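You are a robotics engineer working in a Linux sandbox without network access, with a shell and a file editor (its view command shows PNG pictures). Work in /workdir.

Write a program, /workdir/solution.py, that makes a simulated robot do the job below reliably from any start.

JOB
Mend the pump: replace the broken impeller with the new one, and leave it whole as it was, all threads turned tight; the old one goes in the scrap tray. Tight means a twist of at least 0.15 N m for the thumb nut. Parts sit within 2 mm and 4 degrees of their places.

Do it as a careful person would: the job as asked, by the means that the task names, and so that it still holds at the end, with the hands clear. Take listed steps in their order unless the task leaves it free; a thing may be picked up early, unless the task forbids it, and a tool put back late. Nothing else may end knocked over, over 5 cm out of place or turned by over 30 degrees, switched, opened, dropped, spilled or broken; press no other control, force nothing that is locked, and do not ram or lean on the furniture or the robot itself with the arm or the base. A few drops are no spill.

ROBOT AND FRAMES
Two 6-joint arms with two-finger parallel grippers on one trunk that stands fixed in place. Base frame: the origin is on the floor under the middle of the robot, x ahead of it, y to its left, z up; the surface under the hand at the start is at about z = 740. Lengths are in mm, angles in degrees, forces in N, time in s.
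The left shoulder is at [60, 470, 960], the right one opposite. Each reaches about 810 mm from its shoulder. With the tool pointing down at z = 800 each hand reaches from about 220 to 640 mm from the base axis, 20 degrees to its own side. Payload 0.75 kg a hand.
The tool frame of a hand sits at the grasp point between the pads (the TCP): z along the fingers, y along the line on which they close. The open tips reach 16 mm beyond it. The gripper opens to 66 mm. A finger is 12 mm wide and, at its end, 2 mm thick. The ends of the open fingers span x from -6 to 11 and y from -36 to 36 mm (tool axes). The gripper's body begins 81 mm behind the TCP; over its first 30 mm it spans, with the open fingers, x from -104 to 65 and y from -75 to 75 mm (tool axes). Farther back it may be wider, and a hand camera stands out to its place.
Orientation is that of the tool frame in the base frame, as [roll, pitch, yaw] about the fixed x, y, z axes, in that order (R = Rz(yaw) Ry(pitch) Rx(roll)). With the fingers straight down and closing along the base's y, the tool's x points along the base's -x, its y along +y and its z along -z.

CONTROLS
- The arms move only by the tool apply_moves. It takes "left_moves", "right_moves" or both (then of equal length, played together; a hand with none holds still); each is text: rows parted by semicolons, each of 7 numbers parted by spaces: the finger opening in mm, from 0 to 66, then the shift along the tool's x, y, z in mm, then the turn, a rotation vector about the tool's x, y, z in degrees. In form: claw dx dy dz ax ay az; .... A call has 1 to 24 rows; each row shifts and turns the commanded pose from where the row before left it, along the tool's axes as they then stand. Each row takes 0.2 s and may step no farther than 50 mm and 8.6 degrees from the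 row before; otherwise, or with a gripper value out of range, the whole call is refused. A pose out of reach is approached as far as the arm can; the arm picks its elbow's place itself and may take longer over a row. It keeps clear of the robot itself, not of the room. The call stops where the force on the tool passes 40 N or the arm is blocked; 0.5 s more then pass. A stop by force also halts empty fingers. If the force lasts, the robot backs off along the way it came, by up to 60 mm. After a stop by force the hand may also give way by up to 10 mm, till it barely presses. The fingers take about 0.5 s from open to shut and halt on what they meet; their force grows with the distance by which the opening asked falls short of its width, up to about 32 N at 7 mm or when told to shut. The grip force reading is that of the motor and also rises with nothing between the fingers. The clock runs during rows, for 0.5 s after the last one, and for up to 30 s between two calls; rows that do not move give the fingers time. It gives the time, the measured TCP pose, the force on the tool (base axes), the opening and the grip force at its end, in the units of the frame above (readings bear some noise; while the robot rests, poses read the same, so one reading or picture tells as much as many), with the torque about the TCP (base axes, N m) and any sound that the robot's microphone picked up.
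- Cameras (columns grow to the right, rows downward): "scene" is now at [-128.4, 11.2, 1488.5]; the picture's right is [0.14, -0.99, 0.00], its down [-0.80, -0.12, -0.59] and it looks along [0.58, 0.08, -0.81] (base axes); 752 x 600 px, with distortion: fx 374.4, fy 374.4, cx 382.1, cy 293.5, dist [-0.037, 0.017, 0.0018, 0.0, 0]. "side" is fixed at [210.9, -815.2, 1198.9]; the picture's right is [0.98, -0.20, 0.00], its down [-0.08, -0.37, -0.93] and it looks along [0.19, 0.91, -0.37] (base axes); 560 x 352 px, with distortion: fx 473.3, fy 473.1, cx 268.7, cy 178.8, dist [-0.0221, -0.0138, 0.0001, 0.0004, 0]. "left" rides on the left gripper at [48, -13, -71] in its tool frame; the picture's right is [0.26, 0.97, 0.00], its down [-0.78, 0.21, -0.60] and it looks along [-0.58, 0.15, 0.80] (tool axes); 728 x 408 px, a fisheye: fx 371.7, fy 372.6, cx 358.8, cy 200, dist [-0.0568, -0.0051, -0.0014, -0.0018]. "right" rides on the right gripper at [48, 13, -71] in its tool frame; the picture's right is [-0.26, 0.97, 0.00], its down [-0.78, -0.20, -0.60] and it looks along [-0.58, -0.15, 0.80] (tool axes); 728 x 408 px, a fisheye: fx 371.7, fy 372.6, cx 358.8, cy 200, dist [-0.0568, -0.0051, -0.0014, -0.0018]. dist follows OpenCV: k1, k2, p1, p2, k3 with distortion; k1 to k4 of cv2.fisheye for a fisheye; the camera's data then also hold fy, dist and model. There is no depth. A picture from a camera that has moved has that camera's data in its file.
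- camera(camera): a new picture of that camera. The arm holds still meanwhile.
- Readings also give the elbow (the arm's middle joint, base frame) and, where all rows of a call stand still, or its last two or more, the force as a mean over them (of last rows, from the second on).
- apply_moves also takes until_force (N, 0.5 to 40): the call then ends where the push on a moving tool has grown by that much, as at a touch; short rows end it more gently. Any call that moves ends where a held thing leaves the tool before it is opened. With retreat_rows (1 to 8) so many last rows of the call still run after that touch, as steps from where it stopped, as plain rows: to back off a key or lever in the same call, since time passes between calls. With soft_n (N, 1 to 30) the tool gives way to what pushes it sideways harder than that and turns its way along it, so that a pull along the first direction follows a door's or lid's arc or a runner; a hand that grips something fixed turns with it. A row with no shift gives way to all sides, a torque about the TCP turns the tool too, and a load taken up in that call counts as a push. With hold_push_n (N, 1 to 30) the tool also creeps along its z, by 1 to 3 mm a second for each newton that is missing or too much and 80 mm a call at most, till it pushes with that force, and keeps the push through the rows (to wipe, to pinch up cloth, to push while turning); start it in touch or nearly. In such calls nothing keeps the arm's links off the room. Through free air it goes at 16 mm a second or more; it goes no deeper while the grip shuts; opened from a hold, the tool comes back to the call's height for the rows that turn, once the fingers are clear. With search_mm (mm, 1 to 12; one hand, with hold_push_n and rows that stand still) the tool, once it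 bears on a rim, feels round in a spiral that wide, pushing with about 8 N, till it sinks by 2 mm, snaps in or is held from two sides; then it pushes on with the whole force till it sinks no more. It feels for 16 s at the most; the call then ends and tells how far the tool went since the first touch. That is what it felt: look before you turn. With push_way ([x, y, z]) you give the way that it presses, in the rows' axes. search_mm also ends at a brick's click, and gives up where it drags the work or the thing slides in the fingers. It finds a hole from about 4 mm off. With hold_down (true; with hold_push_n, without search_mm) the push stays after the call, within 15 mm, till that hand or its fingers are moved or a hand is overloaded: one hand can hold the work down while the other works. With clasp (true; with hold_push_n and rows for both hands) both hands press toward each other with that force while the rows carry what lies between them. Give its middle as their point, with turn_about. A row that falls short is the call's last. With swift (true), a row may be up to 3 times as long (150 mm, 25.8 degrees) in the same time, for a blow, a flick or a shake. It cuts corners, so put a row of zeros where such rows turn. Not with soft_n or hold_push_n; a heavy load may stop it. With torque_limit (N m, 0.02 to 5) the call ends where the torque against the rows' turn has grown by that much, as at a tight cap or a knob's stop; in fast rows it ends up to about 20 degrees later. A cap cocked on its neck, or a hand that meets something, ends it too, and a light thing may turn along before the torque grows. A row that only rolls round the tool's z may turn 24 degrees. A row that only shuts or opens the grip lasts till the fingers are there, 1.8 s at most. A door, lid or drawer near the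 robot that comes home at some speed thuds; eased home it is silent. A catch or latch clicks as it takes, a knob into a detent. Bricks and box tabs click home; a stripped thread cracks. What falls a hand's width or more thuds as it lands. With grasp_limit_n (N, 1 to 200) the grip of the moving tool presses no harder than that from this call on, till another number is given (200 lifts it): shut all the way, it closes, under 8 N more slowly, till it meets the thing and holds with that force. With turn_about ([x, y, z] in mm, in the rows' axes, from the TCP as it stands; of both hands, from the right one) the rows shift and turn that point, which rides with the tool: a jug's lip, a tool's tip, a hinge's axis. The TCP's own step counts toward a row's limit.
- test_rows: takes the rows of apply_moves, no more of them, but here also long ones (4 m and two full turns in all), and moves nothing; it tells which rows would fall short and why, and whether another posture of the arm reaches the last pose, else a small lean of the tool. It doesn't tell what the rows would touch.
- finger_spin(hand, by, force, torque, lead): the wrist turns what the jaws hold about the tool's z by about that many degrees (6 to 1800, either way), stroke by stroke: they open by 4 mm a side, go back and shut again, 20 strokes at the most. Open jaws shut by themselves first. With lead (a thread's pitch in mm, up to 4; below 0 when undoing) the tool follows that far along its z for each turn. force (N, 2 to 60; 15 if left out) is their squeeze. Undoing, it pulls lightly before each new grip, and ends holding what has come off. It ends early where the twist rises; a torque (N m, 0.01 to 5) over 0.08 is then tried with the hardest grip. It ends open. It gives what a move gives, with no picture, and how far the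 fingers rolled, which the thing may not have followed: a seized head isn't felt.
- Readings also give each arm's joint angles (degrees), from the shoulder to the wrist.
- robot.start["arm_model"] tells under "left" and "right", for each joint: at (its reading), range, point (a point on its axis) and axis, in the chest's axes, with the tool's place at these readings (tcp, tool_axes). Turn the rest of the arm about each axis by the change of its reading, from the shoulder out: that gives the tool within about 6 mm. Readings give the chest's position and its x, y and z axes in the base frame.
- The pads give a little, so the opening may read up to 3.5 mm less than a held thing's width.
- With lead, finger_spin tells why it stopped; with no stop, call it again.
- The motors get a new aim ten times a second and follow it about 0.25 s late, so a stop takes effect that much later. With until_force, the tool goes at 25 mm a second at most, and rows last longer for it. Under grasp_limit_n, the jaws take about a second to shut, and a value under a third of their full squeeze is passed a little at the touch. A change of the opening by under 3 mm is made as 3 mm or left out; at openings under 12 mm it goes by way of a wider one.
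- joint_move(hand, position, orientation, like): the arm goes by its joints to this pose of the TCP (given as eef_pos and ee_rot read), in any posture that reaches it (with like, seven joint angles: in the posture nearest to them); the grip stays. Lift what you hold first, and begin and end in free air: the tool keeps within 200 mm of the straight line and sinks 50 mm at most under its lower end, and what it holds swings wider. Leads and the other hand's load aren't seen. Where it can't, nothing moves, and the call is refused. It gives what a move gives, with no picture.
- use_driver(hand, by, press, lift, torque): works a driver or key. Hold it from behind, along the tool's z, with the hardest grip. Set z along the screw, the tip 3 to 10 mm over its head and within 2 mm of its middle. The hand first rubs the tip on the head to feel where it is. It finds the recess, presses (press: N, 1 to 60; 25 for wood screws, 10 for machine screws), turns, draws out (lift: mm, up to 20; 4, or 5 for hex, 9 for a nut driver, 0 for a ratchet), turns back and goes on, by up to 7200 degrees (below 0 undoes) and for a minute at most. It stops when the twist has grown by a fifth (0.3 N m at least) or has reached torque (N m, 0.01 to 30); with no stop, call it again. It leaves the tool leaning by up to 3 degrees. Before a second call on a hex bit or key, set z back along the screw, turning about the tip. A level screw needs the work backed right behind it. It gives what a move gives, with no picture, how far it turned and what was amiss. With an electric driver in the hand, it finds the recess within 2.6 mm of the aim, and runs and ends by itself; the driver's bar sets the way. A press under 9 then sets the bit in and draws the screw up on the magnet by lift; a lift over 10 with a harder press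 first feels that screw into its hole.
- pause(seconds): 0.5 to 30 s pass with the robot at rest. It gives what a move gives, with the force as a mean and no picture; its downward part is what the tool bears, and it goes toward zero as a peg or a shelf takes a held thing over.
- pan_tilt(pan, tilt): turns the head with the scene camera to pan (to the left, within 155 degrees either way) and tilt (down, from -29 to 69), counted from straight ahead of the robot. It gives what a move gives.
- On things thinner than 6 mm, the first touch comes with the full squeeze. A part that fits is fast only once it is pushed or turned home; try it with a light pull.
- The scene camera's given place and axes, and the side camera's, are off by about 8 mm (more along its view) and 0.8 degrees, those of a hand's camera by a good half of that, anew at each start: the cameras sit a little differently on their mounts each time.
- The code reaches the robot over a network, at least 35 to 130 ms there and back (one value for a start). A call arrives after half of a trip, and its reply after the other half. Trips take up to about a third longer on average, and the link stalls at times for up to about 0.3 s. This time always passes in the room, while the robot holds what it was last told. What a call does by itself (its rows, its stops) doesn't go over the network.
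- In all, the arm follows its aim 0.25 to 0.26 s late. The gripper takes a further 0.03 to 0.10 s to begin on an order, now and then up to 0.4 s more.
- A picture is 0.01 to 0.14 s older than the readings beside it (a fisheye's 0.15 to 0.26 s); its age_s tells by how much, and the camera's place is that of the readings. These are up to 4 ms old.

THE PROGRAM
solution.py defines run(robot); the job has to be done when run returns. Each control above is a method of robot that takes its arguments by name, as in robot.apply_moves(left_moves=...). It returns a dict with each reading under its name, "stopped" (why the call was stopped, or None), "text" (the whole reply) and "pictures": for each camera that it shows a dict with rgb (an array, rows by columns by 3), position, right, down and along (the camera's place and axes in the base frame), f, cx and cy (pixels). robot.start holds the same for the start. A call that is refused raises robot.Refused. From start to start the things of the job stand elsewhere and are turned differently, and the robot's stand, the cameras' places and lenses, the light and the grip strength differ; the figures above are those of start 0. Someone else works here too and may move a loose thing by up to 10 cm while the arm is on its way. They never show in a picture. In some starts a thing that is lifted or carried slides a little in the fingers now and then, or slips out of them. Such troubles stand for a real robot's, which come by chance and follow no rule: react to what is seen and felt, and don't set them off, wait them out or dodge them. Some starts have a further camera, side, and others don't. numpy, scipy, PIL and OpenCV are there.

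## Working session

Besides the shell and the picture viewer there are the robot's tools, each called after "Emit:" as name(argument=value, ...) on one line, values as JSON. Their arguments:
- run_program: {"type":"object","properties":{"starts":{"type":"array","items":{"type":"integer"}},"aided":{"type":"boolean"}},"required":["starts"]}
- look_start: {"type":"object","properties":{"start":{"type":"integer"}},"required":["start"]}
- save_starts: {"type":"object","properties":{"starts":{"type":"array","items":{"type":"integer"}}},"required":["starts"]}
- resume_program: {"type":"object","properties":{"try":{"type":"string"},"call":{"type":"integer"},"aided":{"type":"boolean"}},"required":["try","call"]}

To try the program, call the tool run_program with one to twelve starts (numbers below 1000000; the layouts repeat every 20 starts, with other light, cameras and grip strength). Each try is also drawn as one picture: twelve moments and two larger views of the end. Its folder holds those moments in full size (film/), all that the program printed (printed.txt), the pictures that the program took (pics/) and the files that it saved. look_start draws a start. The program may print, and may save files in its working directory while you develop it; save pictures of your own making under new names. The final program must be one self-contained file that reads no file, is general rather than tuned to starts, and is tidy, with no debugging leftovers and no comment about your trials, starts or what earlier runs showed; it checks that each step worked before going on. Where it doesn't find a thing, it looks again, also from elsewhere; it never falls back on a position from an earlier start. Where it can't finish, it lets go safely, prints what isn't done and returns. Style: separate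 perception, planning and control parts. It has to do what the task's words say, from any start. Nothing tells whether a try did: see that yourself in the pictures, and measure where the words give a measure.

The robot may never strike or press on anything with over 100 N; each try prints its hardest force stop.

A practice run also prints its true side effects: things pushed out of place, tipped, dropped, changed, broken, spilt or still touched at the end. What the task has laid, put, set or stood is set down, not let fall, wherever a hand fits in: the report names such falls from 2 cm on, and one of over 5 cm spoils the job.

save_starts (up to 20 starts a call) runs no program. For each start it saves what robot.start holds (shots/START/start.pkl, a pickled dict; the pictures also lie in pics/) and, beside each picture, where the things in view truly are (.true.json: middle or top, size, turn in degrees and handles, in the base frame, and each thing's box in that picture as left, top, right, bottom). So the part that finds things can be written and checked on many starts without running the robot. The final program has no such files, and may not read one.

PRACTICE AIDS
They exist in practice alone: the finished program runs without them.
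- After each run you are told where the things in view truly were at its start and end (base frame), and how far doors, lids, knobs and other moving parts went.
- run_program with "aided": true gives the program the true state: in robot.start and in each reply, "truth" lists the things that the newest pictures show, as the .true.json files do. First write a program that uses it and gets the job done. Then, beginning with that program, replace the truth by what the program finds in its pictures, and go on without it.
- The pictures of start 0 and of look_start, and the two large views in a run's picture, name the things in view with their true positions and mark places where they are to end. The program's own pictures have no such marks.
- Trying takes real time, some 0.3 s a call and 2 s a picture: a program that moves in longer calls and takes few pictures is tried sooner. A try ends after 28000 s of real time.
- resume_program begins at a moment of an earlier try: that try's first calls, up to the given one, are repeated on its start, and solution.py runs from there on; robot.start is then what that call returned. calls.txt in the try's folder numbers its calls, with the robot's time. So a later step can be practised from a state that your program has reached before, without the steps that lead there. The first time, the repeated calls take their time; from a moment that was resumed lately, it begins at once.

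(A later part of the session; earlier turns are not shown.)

```bash
cd /workdir; cat src/60*.py
```

```text
# ======================================================================================================
# Control: finding, taking, setting down and fitting parts
# ======================================================================================================


class Eyes:
    """Moves the cameras about and keeps the bench up to date. One arm works while the other waits at home."""

    def __init__(self, robot):
        self.robot = robot
        self.arms = [Arm(robot, "left"), Arm(robot, "right")]
        self.bench = Bench()
        self.calibration = Calibration(self.arms)
        self.slip = np.zeros(3)

    def travel(self, arm, goal):
        """Goes up, over everything that stands on the table, and down to the goal."""
        for other in self.arms:
            if other is not arm and goal is not arm.home:
                self.go_home(other)
        load = self.bench.load_of(arm)
        level = self.bench.top() + 22 + (load.pinch + 12 if load else 18)
        start, end = (raised(at, max(0, level - at[2, 3])) for at in (arm.tool, goal))
        legs = [(start, 20), (end, 25 if load else 40)] if apart(start, end) > 15 else []
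        for tool, pace in legs + [(goal, 20)]:
            tool = within_reach(arm, tool)
            if norm(step_of(inv(arm.tool) @ tool)) > 6:
                arm.move(tool, pace=pace)

    def go_home(self, arm):
        if norm((arm.tool - arm.home)[:3, 3]) > 40:
            self.travel(arm, arm.home)

    def scenes(self):
        """Pictures from the head with the arms out of the way, each from another angle."""
        for turn_to in (None, (18, 45), (-18, 45), (0, 52)):
            for arm in self.arms:
                self.go_home(arm)
            if turn_to:
                self.robot.pan_tilt(pan=turn_to[0], tilt=turn_to[1])
            self.robot.pause(seconds=0.5)
            yield Scene(self.robot.camera(camera="scene")["pictures"]["scene"], self.slip)

    def survey(self):
        """Finds the board, the tray and the free room, and the pump if it is not yet known."""
        bench = self.bench
        for scene in self.scenes():
            bench.board, bench.tray = newest(scene.board(), bench.board), newest(scene.tray(), bench.tray)
            if bench.pump is None:
                bench.pump = scene.closed_pump(bench.pump_shape())
            if bench.board is not None and bench.tray is not None and bench.pump is not None:
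                bench.room = scene.room()
                return
        raise Trouble("the pump, the board or the tray is not in sight")

    def calibrate(self, arm):
        """Learns how the camera sits and how far the joints are off, from three views of the pump."""
        for inward in (0, 120, 220):
            self.travel(arm, shift(0, -np.sign(arm.shoulder[1]) * inward, 0) @ arm.home)
            if arm.learn_mount():
                break
        for depth, swing in ((160, 0), (120, 40), (120, -40)):
            self.travel(arm, viewpoint(arm, carry(self.bench.pump, 70 * UP), depth, swing))
            self.sight_pump(arm, arm.look())

    def align_head(self):
        """Learns how far the head's camera is off, from where it shows the pump."""
        seen = next(self.scenes()).closed_pump(self.bench.pump_shape())
        if seen is not None and apart(seen, self.bench.pump) < 40:
            self.slip += (self.bench.pump - seen)[:3, 3]

    def sight_pump(self, arm, view, unsure=None):
        """Where the pump stands as seen from this hand, if enough of it lies in the picture."""
        bench, shape = self.bench, self.bench.pump_shape(unsure)
        if view.shows(view.outline(shape, bench.pump)[1]).sum() < 32:
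            return bench.pump
        fit = see_pump(view, shape, bench.pump)
        if not fit.good(0.4, 25):
            raise PumpGone("the pump is not where it was")
        bench.pump = self.calibration.learn(arm, view, fit, bench.pump)
        return fit.frame

    def find_pump(self):
        bench = self.bench
        for scene in self.scenes():
            fit = hunt(scene.view, bench.pump_shape(), bench.pump, 120, range(-45, 46, 5))[0]
            if fit.good(0.4):
                bench.pump = standing(fit.frame, TABLE)
                self.calibration.forget_pump()
                return

    def sight_held(self, part):
        """Measures how the part sits in the fingers, and gives the picture with the part left out."""
        view = part.arm.look()
        fit = see_held(view, part, part.arm.tool)
        if not part.fills(part.arm.gap) or not fit.good(0.4, 25):
            raise Trouble(f"the {part.name} does not sit in the fingers")
        part.held = inv(part.arm.tool) @ fit.frame
        view.cover_up([carry(inv(view.camera) @ fit.frame, hull) for hull in part.shape.hulls()])
        return view

    def sight_mounted(self, arm, part):
        """Where a part stands on the pump, and how it lies to its seat."""
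        view = arm.look()
        seat = self.sight_pump(arm, view, part) @ part.seat
        shape = part.shape.plus(self.bench.pump_shape(part, without=True), inv(part.seat), edges=False)
        fit = see_seated(view, part, shape, seat)
        if not fit.good(0.4, 25):
            raise Trouble(f"the {part.name} is not on the pump")
        return fit.frame, step_of(inv(seat) @ fit.frame)

    def sight_standing(self, arm, part, radius):
        """Updates the place of a part that stands on the table, and tells whether it is there."""
        fit = see_standing(arm.look(), part, part.frame, radius)
        found = fit.good() and not self.bench.taken(fit.frame, part)
        if found:
            part.frame = standing(fit.frame, fit.frame[2, 3])
        return found

    def visit(self, arm, part):
        """Looks down on the place of a part, and tells whether it is there."""
        arm.claw = part.opening
        self.travel(arm, viewpoint(arm, carry(part.frame, part.height * UP), 80))
        return self.sight_standing(arm, part, 30)

    def search(self, part):
        """Looks for a part with the head, and checks each likely place with a hand."""
        bench = self.bench
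        last = part.frame
        for scene in self.scenes():
            around = raised(bench.board, BOARD_FLOOR) if last is None else last
            guesses = [guess for guess in scene.candidates(part, around) if not bench.taken(guess, part)]
            for guess in guesses[:3]:
                part.frame = standing(guess, bench.level(guess[:3, 3]))
                if self.visit(min(self.arms, key=lambda arm: norm(guess[:3, 3] - arm.shoulder)), part):
                    return
        part.frame = last
        raise Trouble(f"the {part.name} is nowhere to be seen")

    def sight_tray(self, arm):
        """Looks at the tray from the hand, and tells whether it is about where it was."""
        bench, load = self.bench, self.bench.load_of(arm)
        view = self.sight_held(load) if load else arm.look()
        guess = hunt(view, TRAY, bench.tray, 30, range(-12, 13, 4))[0].frame
        fit = refine(view, TRAY, guess, doubt_of(4, 2, 1, 3))
        if fit.good(0.4, 25):
            bench.tray = standing(fit.frame, TABLE)
        return fit.good(0.4, 25)


class Hands(Eyes):
    """What the robot can do with a part."""

    FEELERS = [(0, 0, 0)] * 2 + [polar(radius, angle) for radius in (0.8, 1.5) for angle in range(0, 1800, 144)[:5]]

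    def let_go(self, part):
        """Opens the fingers and draws the hand straight up."""
        arm = part.arm
        arm.relax()
        arm.grip(part.opening)
        part.arm = None
        arm.move(raised(arm.tool, 25), pace=8)

    def reach_over(self, part, hold):
        """Brings the open hand over the part, with a look at the pump if the part is on it."""
        hold.arm.claw = part.opening
        self.travel(hold.arm, raised(hold.tool(part, self.bench.place_of(part)), 45))
        if part.mounted:
            self.sight_pump(hold.arm, hold.arm.look(), part)

    def take(self, part, hold):
        """Takes the part from the table or off the pump. Tells whether it came free."""
        arm, bench = hold.arm, self.bench
        self.reach_over(part, hold)
        arm.settle(raised(hold.tool(part, bench.place_of(part)), 24), within=3)
        if part.mounted:
            frame = self.sight_mounted(arm, part)[0]
        elif self.sight_standing(arm, part, 8):
            frame = part.frame
        else:
            raise Trouble(f"the {part.name} is gone")
        arm.settle(hold.tool(part, frame))
        arm.relax(0.5)
        arm.grip(0, grasp_limit_n=part.squeeze)
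        if not part.fills(arm.gap):
            raise Trouble(f"the fingers did not close on the {part.name}")
        start = arm.tool
        if part.mounted and part in bench.nuts:
            arm.move(raised(start, 12), pace=2)
            if arm.tool[2, 3] < start[2, 3] + 4:
                arm.relax()
                arm.grip(part.opening)
                return False
        part.arm, part.held, part.mounted, part.undone = arm, inv(start) @ frame, False, 0.0
        arm.move(raised(start, 26), pace=3)
        arm.move(within_reach(arm, raised(start, 45)), pace=10)
        self.sight_held(part)
        return True

    def set_down(self, part, spot):
        """Lowers the part till it touches, and lets go."""
        arm, bench = part.arm, self.bench
        heading = heading_of(hand_at(bench, part, spot))
        self.travel(arm, hand_for(part, raised(spot, 30), heading))
        try:
            self.sight_held(part)
            clear = 8
        except Trouble:
            if not part.fills(arm.gap):
                raise
            clear = 24
        goal = hand_for(part, spot, heading)
        arm.move(raised(goal, clear), pace=8)
        lag = arm.tool[2, 3] - goal[2, 3] - clear
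        for height in range(clear - 11 if clear < 12 else clear - 5, -25, -4):
            arm.move(raised(goal, height - lag), pace=3)
            if arm.tool[2, 3] > goal[2, 3] + height + 2.5:
                break
        part.frame = standing(arm.tool @ part.held, spot[2, 3])
        self.let_go(part)
        if not self.sight_standing(arm, part, 8):
            print(f"The {part.name} does not stand where it was set down.")

    def fetch(self, part, goal):
        """Gets the part into a hand that can bring it to the goal, by way of the table if no one arm does both."""
        bench = self.bench
        for _ in range(4):
            if part.arm:
                reaches = stretch(part.arm, hand_at(bench, part, goal)) < FULL_STRETCH + 4
                if reaches and not part.slid:
                    return
                spot = plan_spot(bench, part, [part.arm] if reaches else self.arms, lean_of(part))[0]
            else:
                if not part.mounted:
                    if part.frame is None or not self.visit(plan_route(bench, self.arms, part, goal)[0].arm, part):
                        self.search(part)
                hold, spot = plan_route(bench, self.arms, part, goal)
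                self.take(part, hold)
            if spot is not None:
                self.set_down(part, spot)
        raise Trouble(f"the {part.name} cannot be brought to its place")

    def sight_both(self, part):
        """The pump's place, and the pose of the held part in the pump's frame."""
        pump = self.sight_pump(part.arm, self.sight_held(part))
        return pump, inv(pump) @ part.arm.tool @ part.held

    def dock(self, part):
        """Threads the held part onto its studs or shaft, and lowers it till it rests."""
        arm, bench = part.arm, self.bench
        above = hand_at(bench, part, raised(bench.pump @ part.hover, 35))
        heading = None if part is bench.cover else heading_of(above)
        self.travel(arm, above)
        pump, _ = self.sight_both(part)
        inward = polar(0.25, bearing(arm.shoulder - pump[:3, 3]))
        for feeler in self.FEELERS:
            aim = shift(*inward + feeler)
            for attempt in range(4):
                if part.slid:
                    raise Trouble(f"the {part.name} has slid in the fingers")
                arm.settle(hand_for(part, aim @ pump @ part.hover, heading), part.held[:3, 3], 0.4 if attempt else 0.8)
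                pump, _ = self.sight_both(part)
                miss = step_of(inv(aim @ pump @ part.hover) @ arm.tool @ part.held)
                if norm(miss[:2]) < 0.55 and abs(miss[2]) < 2 and (heading is not None or abs(miss[5]) < 0.6):
                    break
            goal = hand_for(part, aim @ pump @ part.hover, heading)
            if self.lower(part, goal):
                return
            arm.move(raised(goal, 6), pace=3)
        raise Trouble(f"the {part.name} does not go on")

    def lower(self, part, goal):
        """Lowers the held part from the hover step by step, and tells whether it followed down to its rest."""
        top = part.hover[2, 3]
        for level in [*np.arange(top - 9, part.rest, -9), part.rest - 2.5, part.rest - 7]:
            part.arm.sink(raised(goal, level - top))
            height = self.height_of(part)
            if height < part.rest + 1.5 or height > min(part.mouth - 2, level + 7):
                break
        return height < part.rest + 3

    def height_of(self, part):
        """How high the held part is in the pump's frame. The arm may be bent by a touch, so it learns nothing."""
        view = self.sight_held(part)
        fit = see_pump(view, self.bench.pump_shape(), self.bench.pump)
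        return (inv(fit.frame if fit.good(0.4, 25) else self.bench.pump) @ part.arm.tool @ part.held)[2, 3]

    def handiest(self, part, reach=EASY_STRETCH):
        """The easiest hold on a part on the pump; the arm that is already there has some preference."""
        holds = [plan_hold(self.bench, arm, part, self.bench.place_of(part), reach=reach) for arm in self.arms]
        return min(holds, key=lambda hold: hold.cost + 2 * (apart(hold.arm.tool, hold.arm.home) < 60))

    def press_home(self, part):
        """Presses on the hub with the shut fingertips till the impeller snaps onto its seat."""
        hold = self.handiest(part)
        arm = hold.arm
        self.reach_over(part, hold)
        tip = np.array([min(7, 3 + hold.lean / 2), 0, 16])
        frame = self.sight_mounted(arm, part)[0]
        for force in (31, 35, 38):
            tool = pose(tool_axes(hold.heading, hold.lean), carry(frame, (part.height + 3) * UP)) @ shift(*-tip)
            arm.grip(0)
            arm.settle(tool, tip, within=1.2)
            snapped = "snap" in arm.press(force)
            arm.move(raised(tool, 20), pace=8)
            arm.grip(part.opening)
            frame, off = self.sight_mounted(arm, part)
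            if snapped:
                break
        if off[2] > (3.5 if snapped else 2.3):
            raise Trouble(f"the {part.name} does not snap on")

    def strokes(self, nut):
        """Readies the open hand for one stroke after another, and gives the arm and the range of its roll."""
        bench, hold = self.bench, self.handiest(nut, STEADY_STRETCH)
        arm = hold.arm
        self.reach_over(nut, hold)
        arm.claw = STROKE_OPENING
        for _ in range(40):
            arm.settle(raised(hold.tool(nut, bench.place_of(nut)), 26), within=3)
            tool = hold.tool(nut, raised(self.sight_mounted(arm, nut)[0], max(-0.5, 1.2 - 0.1 * hold.lean)))
            arm.settle(tool, within=0.7)
            arm.relax(0.5)
            low, high = plan_sweep(bench, nut, arm, raised(tool, -nut.rise))
            middle, rise = arm.joints[5], nut.rise
            while True:
                yield arm, low, middle, high
                drift = carry(arm.tool, PINCH) - carry(tool, PINCH) - UP * (nut.rise - rise)
                if norm(drift[:2]) > 2.5 or abs(drift[2]) > 2.5 or not nut.fills(arm.gap):
                    break
            arm.roll_to(middle, STROKE_OPENING)
        raise Trouble("the hand does not stay on the thumb nut")

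    def stroke(self, nut, arm, start, angle, squeeze, rate=23.9):
        """Takes the nut with the hand rolled to the start, and turns it by the angle."""
        arm.roll_to(start, STROKE_OPENING)
        before = arm.joints[5]
        arm.roll(angle, 0, rate, LEAD * (0 < nut.undone < THREAD), grasp_limit_n=squeeze)
        if nut.fills(arm.gap):
            nut.undone -= arm.joints[5] - before

    def leave_nut(self, arm, middle):
        arm.roll_to(middle, STROKE_OPENING)
        arm.move(raised(arm.tool, 25), pace=8)

    def unscrew(self, nut, angle):
        """Undoes the nut till it has been turned back by this angle in all."""
        for arm, low, middle, high in self.strokes(nut):
            self.stroke(nut, arm, high, low - high, 32 if nut.undone < 100 else 22)
            if nut.undone >= angle:
                return self.leave_nut(arm, middle)

    def screw_tight(self, nut):
        """Runs the nut down, and turns it on till three firm turns in a row meet a twist that counts as tight."""
        firm = 0
        for arm, low, middle, high in self.strokes(nut):
            if nut.undone <= 0:
                firm = firm + 1 if self.try_twist(nut, arm, middle) > TIGHT + 0.05 * (nut.undone > -400) else 0
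            if firm == 0:
                angle = min(high - low, max(80, nut.undone + 20))
                self.stroke(nut, arm, np.clip(middle - angle / 2, low, high - angle), angle, 20)
            if firm == 3 or nut.undone < -2500:
                break
        self.leave_nut(arm, middle)
        nut.undone = 0.0
        height = self.sight_mounted(arm, nut)[1][2]
        if firm < 3 or height > 1.5:
            nut.undone = max(0, height) * 360 / LEAD
            raise Trouble("the thumb nut is not down tight")

    def try_twist(self, nut, arm, middle):
        """Turns the nut on slowly with a firm grip, and gives the twist beyond the wrist's own friction."""
        arm.roll_to(middle - 24, STROKE_OPENING)
        arm.roll(12, STROKE_OPENING, rate=4)
        friction = arm.twist
        arm.roll(24, 0, rate=4, grasp_limit_n=32)
        nut.undone -= 24
        return abs(arm.twist - friction) * nut.fills(arm.gap)
```

```bash
cd /workdir; cat src/70*.py; cat dev/trace.py; cat dev/b.sh; cat dev/build.py
```

```text
# ======================================================================================================
# The job
# ======================================================================================================


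class Job(Hands):
    """The steps of the job. Each can be begun anew from whatever state a mishap has left."""

    def steps(self):
        bench = self.bench
        steps = [("find the things", self.prepare)]
        steps += [(f"take off thumb nut {k + 1}", partial(self.remove, nut)) for k, nut in enumerate(bench.nuts)]
        steps += [("take off the cover", partial(self.remove, bench.cover)),
                  ("put the broken impeller in the scrap tray", self.scrap),
                  ("press the new impeller on", partial(self.mount, bench.new)),
                  ("put the cover on", partial(self.mount, bench.cover))]
        steps += [(f"screw thumb nut {k + 1} tight", partial(self.mount, nut)) for k, nut in enumerate(bench.nuts)]
        return steps

    def prepare(self):
        self.survey()
        for arm in self.arms:
            self.calibrate(arm)
        self.align_head()

    def remove(self, part):
        """Takes a nut or the cover off the pump and stands it on a free spot."""
        bench = self.bench
        if part.mounted or part.arm:
            self.survey()
        if part.arm:
            return self.set_down(part, plan_spot(bench, part, [part.arm], lean_of(part))[0])
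        for angle in THREAD + np.array([60, 600, 1300, 2400]):
            if not part.mounted:
                return
            if part in bench.nuts and part.undone < angle:
                self.unscrew(part, angle)
            hold, spot = plan_removal(bench, self.arms, part)
            if self.take(part, hold):
                return self.set_down(part, spot)
        raise Trouble(f"the {part.name} does not come off")

    def scrap(self):
        bench, part = self.bench, self.bench.old
        self.survey()
        if not (part.lying and in_tray(bench, part.frame)):
            self.fetch(part, plan_scrap_spot(bench, self.arms))
            arm = part.arm
            self.travel(arm, within_reach(arm, viewpoint(arm, carry(bench.tray, 15 * UP), 150)))
            if not self.sight_tray(arm):
                self.survey()
            self.set_down(part, plan_scrap_spot(bench, [arm]))
        arm = min(self.arms, key=lambda arm: norm(bench.tray[:3, 3] - arm.shoulder))
        if not self.visit(arm, part):
            self.search(part)
        self.travel(arm, viewpoint(arm, carry(bench.tray, 15 * UP), 150))
        self.sight_tray(arm)
        if not in_tray(bench, part.frame):
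            raise Trouble("the broken impeller is not in the tray")

    def mount(self, part):
        """Puts a part on the pump and makes it fast."""
        bench = self.bench
        if part is bench.cover and part.mounted and not self.sits_right(part):
            self.take(part, self.handiest(part))
        if not part.mounted:
            self.fetch(part, bench.pump @ part.hover)
            self.dock(part)
            if part is bench.new:
                part.seat = upright(0, 0, IMPELLER_SEAT, bearing((inv(bench.pump) @ part.arm.tool @ part.held)[:, 0]))
            part.mounted, part.undone = True, THREAD * (part in bench.nuts)
            self.let_go(part)
        if part in bench.nuts:
            self.screw_tight(part)
        elif part is bench.new:
            self.press_home(part)
        elif not self.sits_right(part):
            raise Trouble(f"the {part.name} does not sit right")

    def sits_right(self, part):
        hold = self.handiest(part)
        self.reach_over(part, hold)
        off = self.sight_mounted(hold.arm, part)[1]
        return norm(off[:3]) < 1.8 and norm(off[3:]) < 3

    def recover(self, trouble):
        """Brings the hands out of the work, and notes a part that was lost from the fingers."""
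        bench = self.bench
        for arm in self.arms:
            arm.rest()
            part = bench.load_of(arm)
            if part and not part.fills(arm.gap):
                frame = arm.tool @ part.held
                part.arm, part.frame = None, standing(frame, bench.level(frame[:3, 3]))
            if not bench.load_of(arm):
                arm.grip(min(66, max(arm.gap + 10, 30)))
            if apart(arm.tool, arm.home) > 40:
                arm.move(within_reach(arm, raised(arm.tool, 30)), pace=5)
        if isinstance(trouble, PumpGone):
            self.find_pump()

    def persist(self, action, attempts=5):
        """Does a step, beginning it anew after each mishap. Tells whether it was done."""
        trouble = None
        for _ in range(attempts):
            try:
                if trouble:
                    self.recover(trouble)
                action()
                return True
            except (Trouble, self.robot.Refused) as mishap:
                trouble = mishap
                print(f"Mishap: {mishap}.")
        return False

    def withdraw(self):
        """Sets down whatever is still held and takes the hands away."""
        for arm in self.arms:
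            part = self.bench.load_of(arm)
            if part:
                self.set_down(part, plan_spot(self.bench, part, [arm], lean_of(part))[0])
            self.go_home(arm)


def run(robot):
    job = Job(robot)
    steps = job.steps()
    while steps and job.persist(steps[0][1]):
        print(f"Done: {steps.pop(0)[0]}.")
    if steps:
        job.persist(partial(job.recover, None))
        print("Not done: " + "; ".join(name for name, _ in steps) + ".")
    job.persist(job.withdraw)
import pickle as _pk, traceback as _tb, time as _time, types as _types
np.set_printoptions(precision=1, suppress=True, linewidth=200)
_T = _types.SimpleNamespace(out=None, robot=None, depth=0, fits=[], job=None, hook=None)
def say(*a):
    r = _T.robot
    print('%4d %4.0f' % (len(r.log) - 1, r.now), ' ' * _T.depth, *[('%.2f' % x if isinstance(x, float) else x) for x in a], file=_T.out, flush=True)
class _Log:
    def __init__(s, robot):
        s._r = robot; s.start = robot.start; s.Refused = robot.Refused; s.now = 0; s.truth = robot.start.get('truth', [])
        s.log = [('start', {}, s._slim(robot.start), None)]
    def _slim(s, r):
        o = {k: v for k, v in r.items() if k != 'pictures'}
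        o['pictures'] = {c: {k: v for k, v in p.items() if k != 'rgb'} for c, p in r.get('pictures', {}).items()}
        return o
    def __getattr__(s, name):
        f = getattr(s._r, name)
        def g(**kw):
            try: r = f(**kw)
            except s.Refused as e:
                s.log.append((name, kw, {'refused': str(e), 'pictures': {}}, None)); say('REFUSED', e); raise
            s.log.append((name, kw, s._slim(r), None)); s.now = r.get('time', s.now)
            if name == 'camera': s.truth = r.get('truth', [])
            odd = [l for l in r.get('text', '').split('\n') if 'heard' in l or 'out of reach' in l]
            if r.get('stopped') or odd: say('!!', str(r.get('stopped'))[:70], *[o[:90] for o in odd])
            return r
        return g
def _true(name, near=None):
    c = [t for t in _T.robot.truth if t['name'].endswith(name) and 'centre' in t]
    if not c: return ''
    t = min(c, key=lambda t: norm(np.array(t['centre'])[:2] - near[:2, 3]) if near is not None else 0)
    return 'true %s y%.0f t%.0f' % ([round(x) for x in t['centre']], t['yaw'], t.get('tilt', 0))
def _f(F): return 'None' if F is None else '(%.1f %.1f %.1f y%.1f t%.1f)' % (*F[:3, 3], bearing(F[:, 0]), tilt_of(F))
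def _wrap(owner, name, before=None, after=None):
    get, put = (owner.__getitem__, owner.__setitem__) if isinstance(owner, dict) else (lambda n: getattr(owner, n), lambda n, v: setattr(owner, n, v))
    f = get(name)
    def g(*a, **k):
        if before: say(name, *before(*a, **k)); _T.depth += 1
        n = len(_T.robot.log)
        try: r = f(*a, **k)
        finally:
            if before: _T.depth -= 1
        _T.calls = len(_T.robot.log) - n
        if after: say(name + '>', *after(r, *a, **k))
        return r
    put(name, g)
def _fit(tag):
    def after(r, view, shape, expected, *a):
        if isinstance(shape, Part):
            expected = expected @ shape.held if tag == 'held' else expected; name = shape.name; shape = shape.shape
        else: name = 'motor'
        if _T.hook: _T.hook(tag, view, shape, expected, r)
        return '%.2f/%d' % (r.share, r.count), 'd', step_of(inv(expected) @ r.frame), _f(r.frame), _true(name, r.frame)
    return after
def _hold(h): return '%s h%.0f l%.0f c%.1f' % (h.arm.side, h.heading, h.lean, h.cost)
def _arm(a): return 'p', carry(a.tool, PINCH), 'F', np.array(a.reply[a.side + '_force']), 'tw %.2f gap %.1f' % (a.twist, a.gap)
def instrument():
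    G = globals()
    _wrap(G, 'see_pump', after=_fit('pump')); _wrap(G, 'see_held', after=_fit('held')); _wrap(G, 'see_standing', after=_fit('standing'))
    _wrap(G, 'find_fingers', after=lambda r, v, t, g: ('%.2f/%d' % (r.share, r.count), step_of(inv(t) @ r.frame)))
    _wrap(G, 'plan_sweep', after=lambda r, *a: (np.array(r),))
    _wrap(Calibration, 'forget_pump', after=lambda *a: ())
    _wrap(Arm, 'settle', after=lambda r, a, t, point=PINCH, *x, **k: ('n%d' % (_T.calls // 3), carry(a.tool, point) - carry(t, point), 'reach %.0f' % stretch(a, t)))
    _wrap(Arm, 'grip', after=lambda r, a, *x, **k: _arm(a))
    _wrap(Eyes, 'survey', after=lambda r, j: ('pump', _f(j.bench.pump), 'board', _f(j.bench.board), _true('board'), 'tray', _f(j.bench.tray), _true('tray')))
    _wrap(Eyes, 'calibrate', lambda j, a: (a.side,), lambda r, j, a: (a.offsets, _f(j.bench.pump)))
    _wrap(Eyes, 'align_head', after=lambda r, j: (j.slip,))
    _wrap(Eyes, 'sight_mounted', after=lambda r, j, a, p: (p.name, r[1], _true(p.name, r[0])))
    _wrap(Eyes, 'sight_tray', after=lambda r, j, a: (r, _f(j.bench.tray), _true('tray')))
    for n in ('search',): _wrap(Eyes, n, lambda j, p: (p.name,))
    _wrap(Eyes, 'find_pump', lambda j: ())
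    _wrap(Hands, 'take', lambda j, p, h: (p.name, _hold(h)), lambda r, j, p, h: (r, *_arm(h.arm)))
    _wrap(Hands, 'set_down', lambda j, p, s: (p.name, _f(s)))
    _wrap(Hands, 'let_go', lambda j, p: _arm(p.arm))
    _wrap(Hands, 'dock', lambda j, p: (p.name, 'lean %.0f' % lean_of(p)))
    _wrap(Hands, 'sight_both', after=lambda r, j, p: (step_of(inv(p.hover) @ r[1]),))
    _wrap(Hands, 'height_of', after=lambda r, j, p: (r, *_arm(p.arm)))
    _wrap(Hands, 'press_home', lambda j, p: ()); _wrap(Arm, 'press', after=lambda r, a, f: (r, *_arm(a)))
    _wrap(Hands, 'stroke', after=lambda r, j, n, a, s, ang, *k: ('%.0f undone %.0f' % (ang, n.undone), *_arm(a)))
    _wrap(Hands, 'try_twist', after=lambda r, j, n, a, m: (float(r), *_arm(a)))
    _wrap(Job, 'recover', lambda j, t: ('*****', t))
    for n in ('remove', 'mount'): _wrap(Job, n, lambda j, p: ('=====', p.name))
    _wrap(Job, 'scrap', lambda j: ('=====',))
_run = run
def run(robot, out='dev.txt', dump=True):
    _T.out = open(out, 'w'); _T.robot = w = _Log(robot); instrument()
    try:
        _run(w)
        r = w.camera(camera='scene'); say('END', *[(t['name'], t['centre'], t['yaw'], t.get('tilt')) for t in w.truth if 'centre' in t and any(x in t['name'] for x in ('pump m', 'pump c', 'nut', 'imp', 'tray'))])
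    except Exception:
        print(_tb.format_exc()[-600:]); say(_tb.format_exc())
    finally:
        if dump: _pk.dump(w.log, open('log.pkl', 'wb'))
#!/bin/bash
cd /workdir; python3 dev/build.py dev/trace.py && python3 -m py_compile solution.py
import sys,glob
s=''.join(open(f).read() for f in sorted(glob.glob('/workdir/src/*.py')))
for f in sys.argv[1:]: s+='\n\n'+open(f).read()
open('/workdir/solution.py','w').write(s.rstrip('\n')+'\n')
```

```bash
cd /workdir
dev/b.sh; timeout 500 python3 dev/mock.py 5 | tail -3; tail -3 /tmp/mock.txt | cut -c1-200
```

```text
Done: screw thumb nut 2 tight.
Done: screw thumb nut 3 tight.
1129.9000000000026 1077 95
1073 1127   see_pump> 0.90/100 d [ 0. -0.  0.  0.  0. -0.] (488.0 -104.2 740.0 y-127.3 t0.0) 
1073 1127   sight_mounted> thumb nut [ 0. -0.  0.  0.  0. -0.] 
1076 1130  END
```

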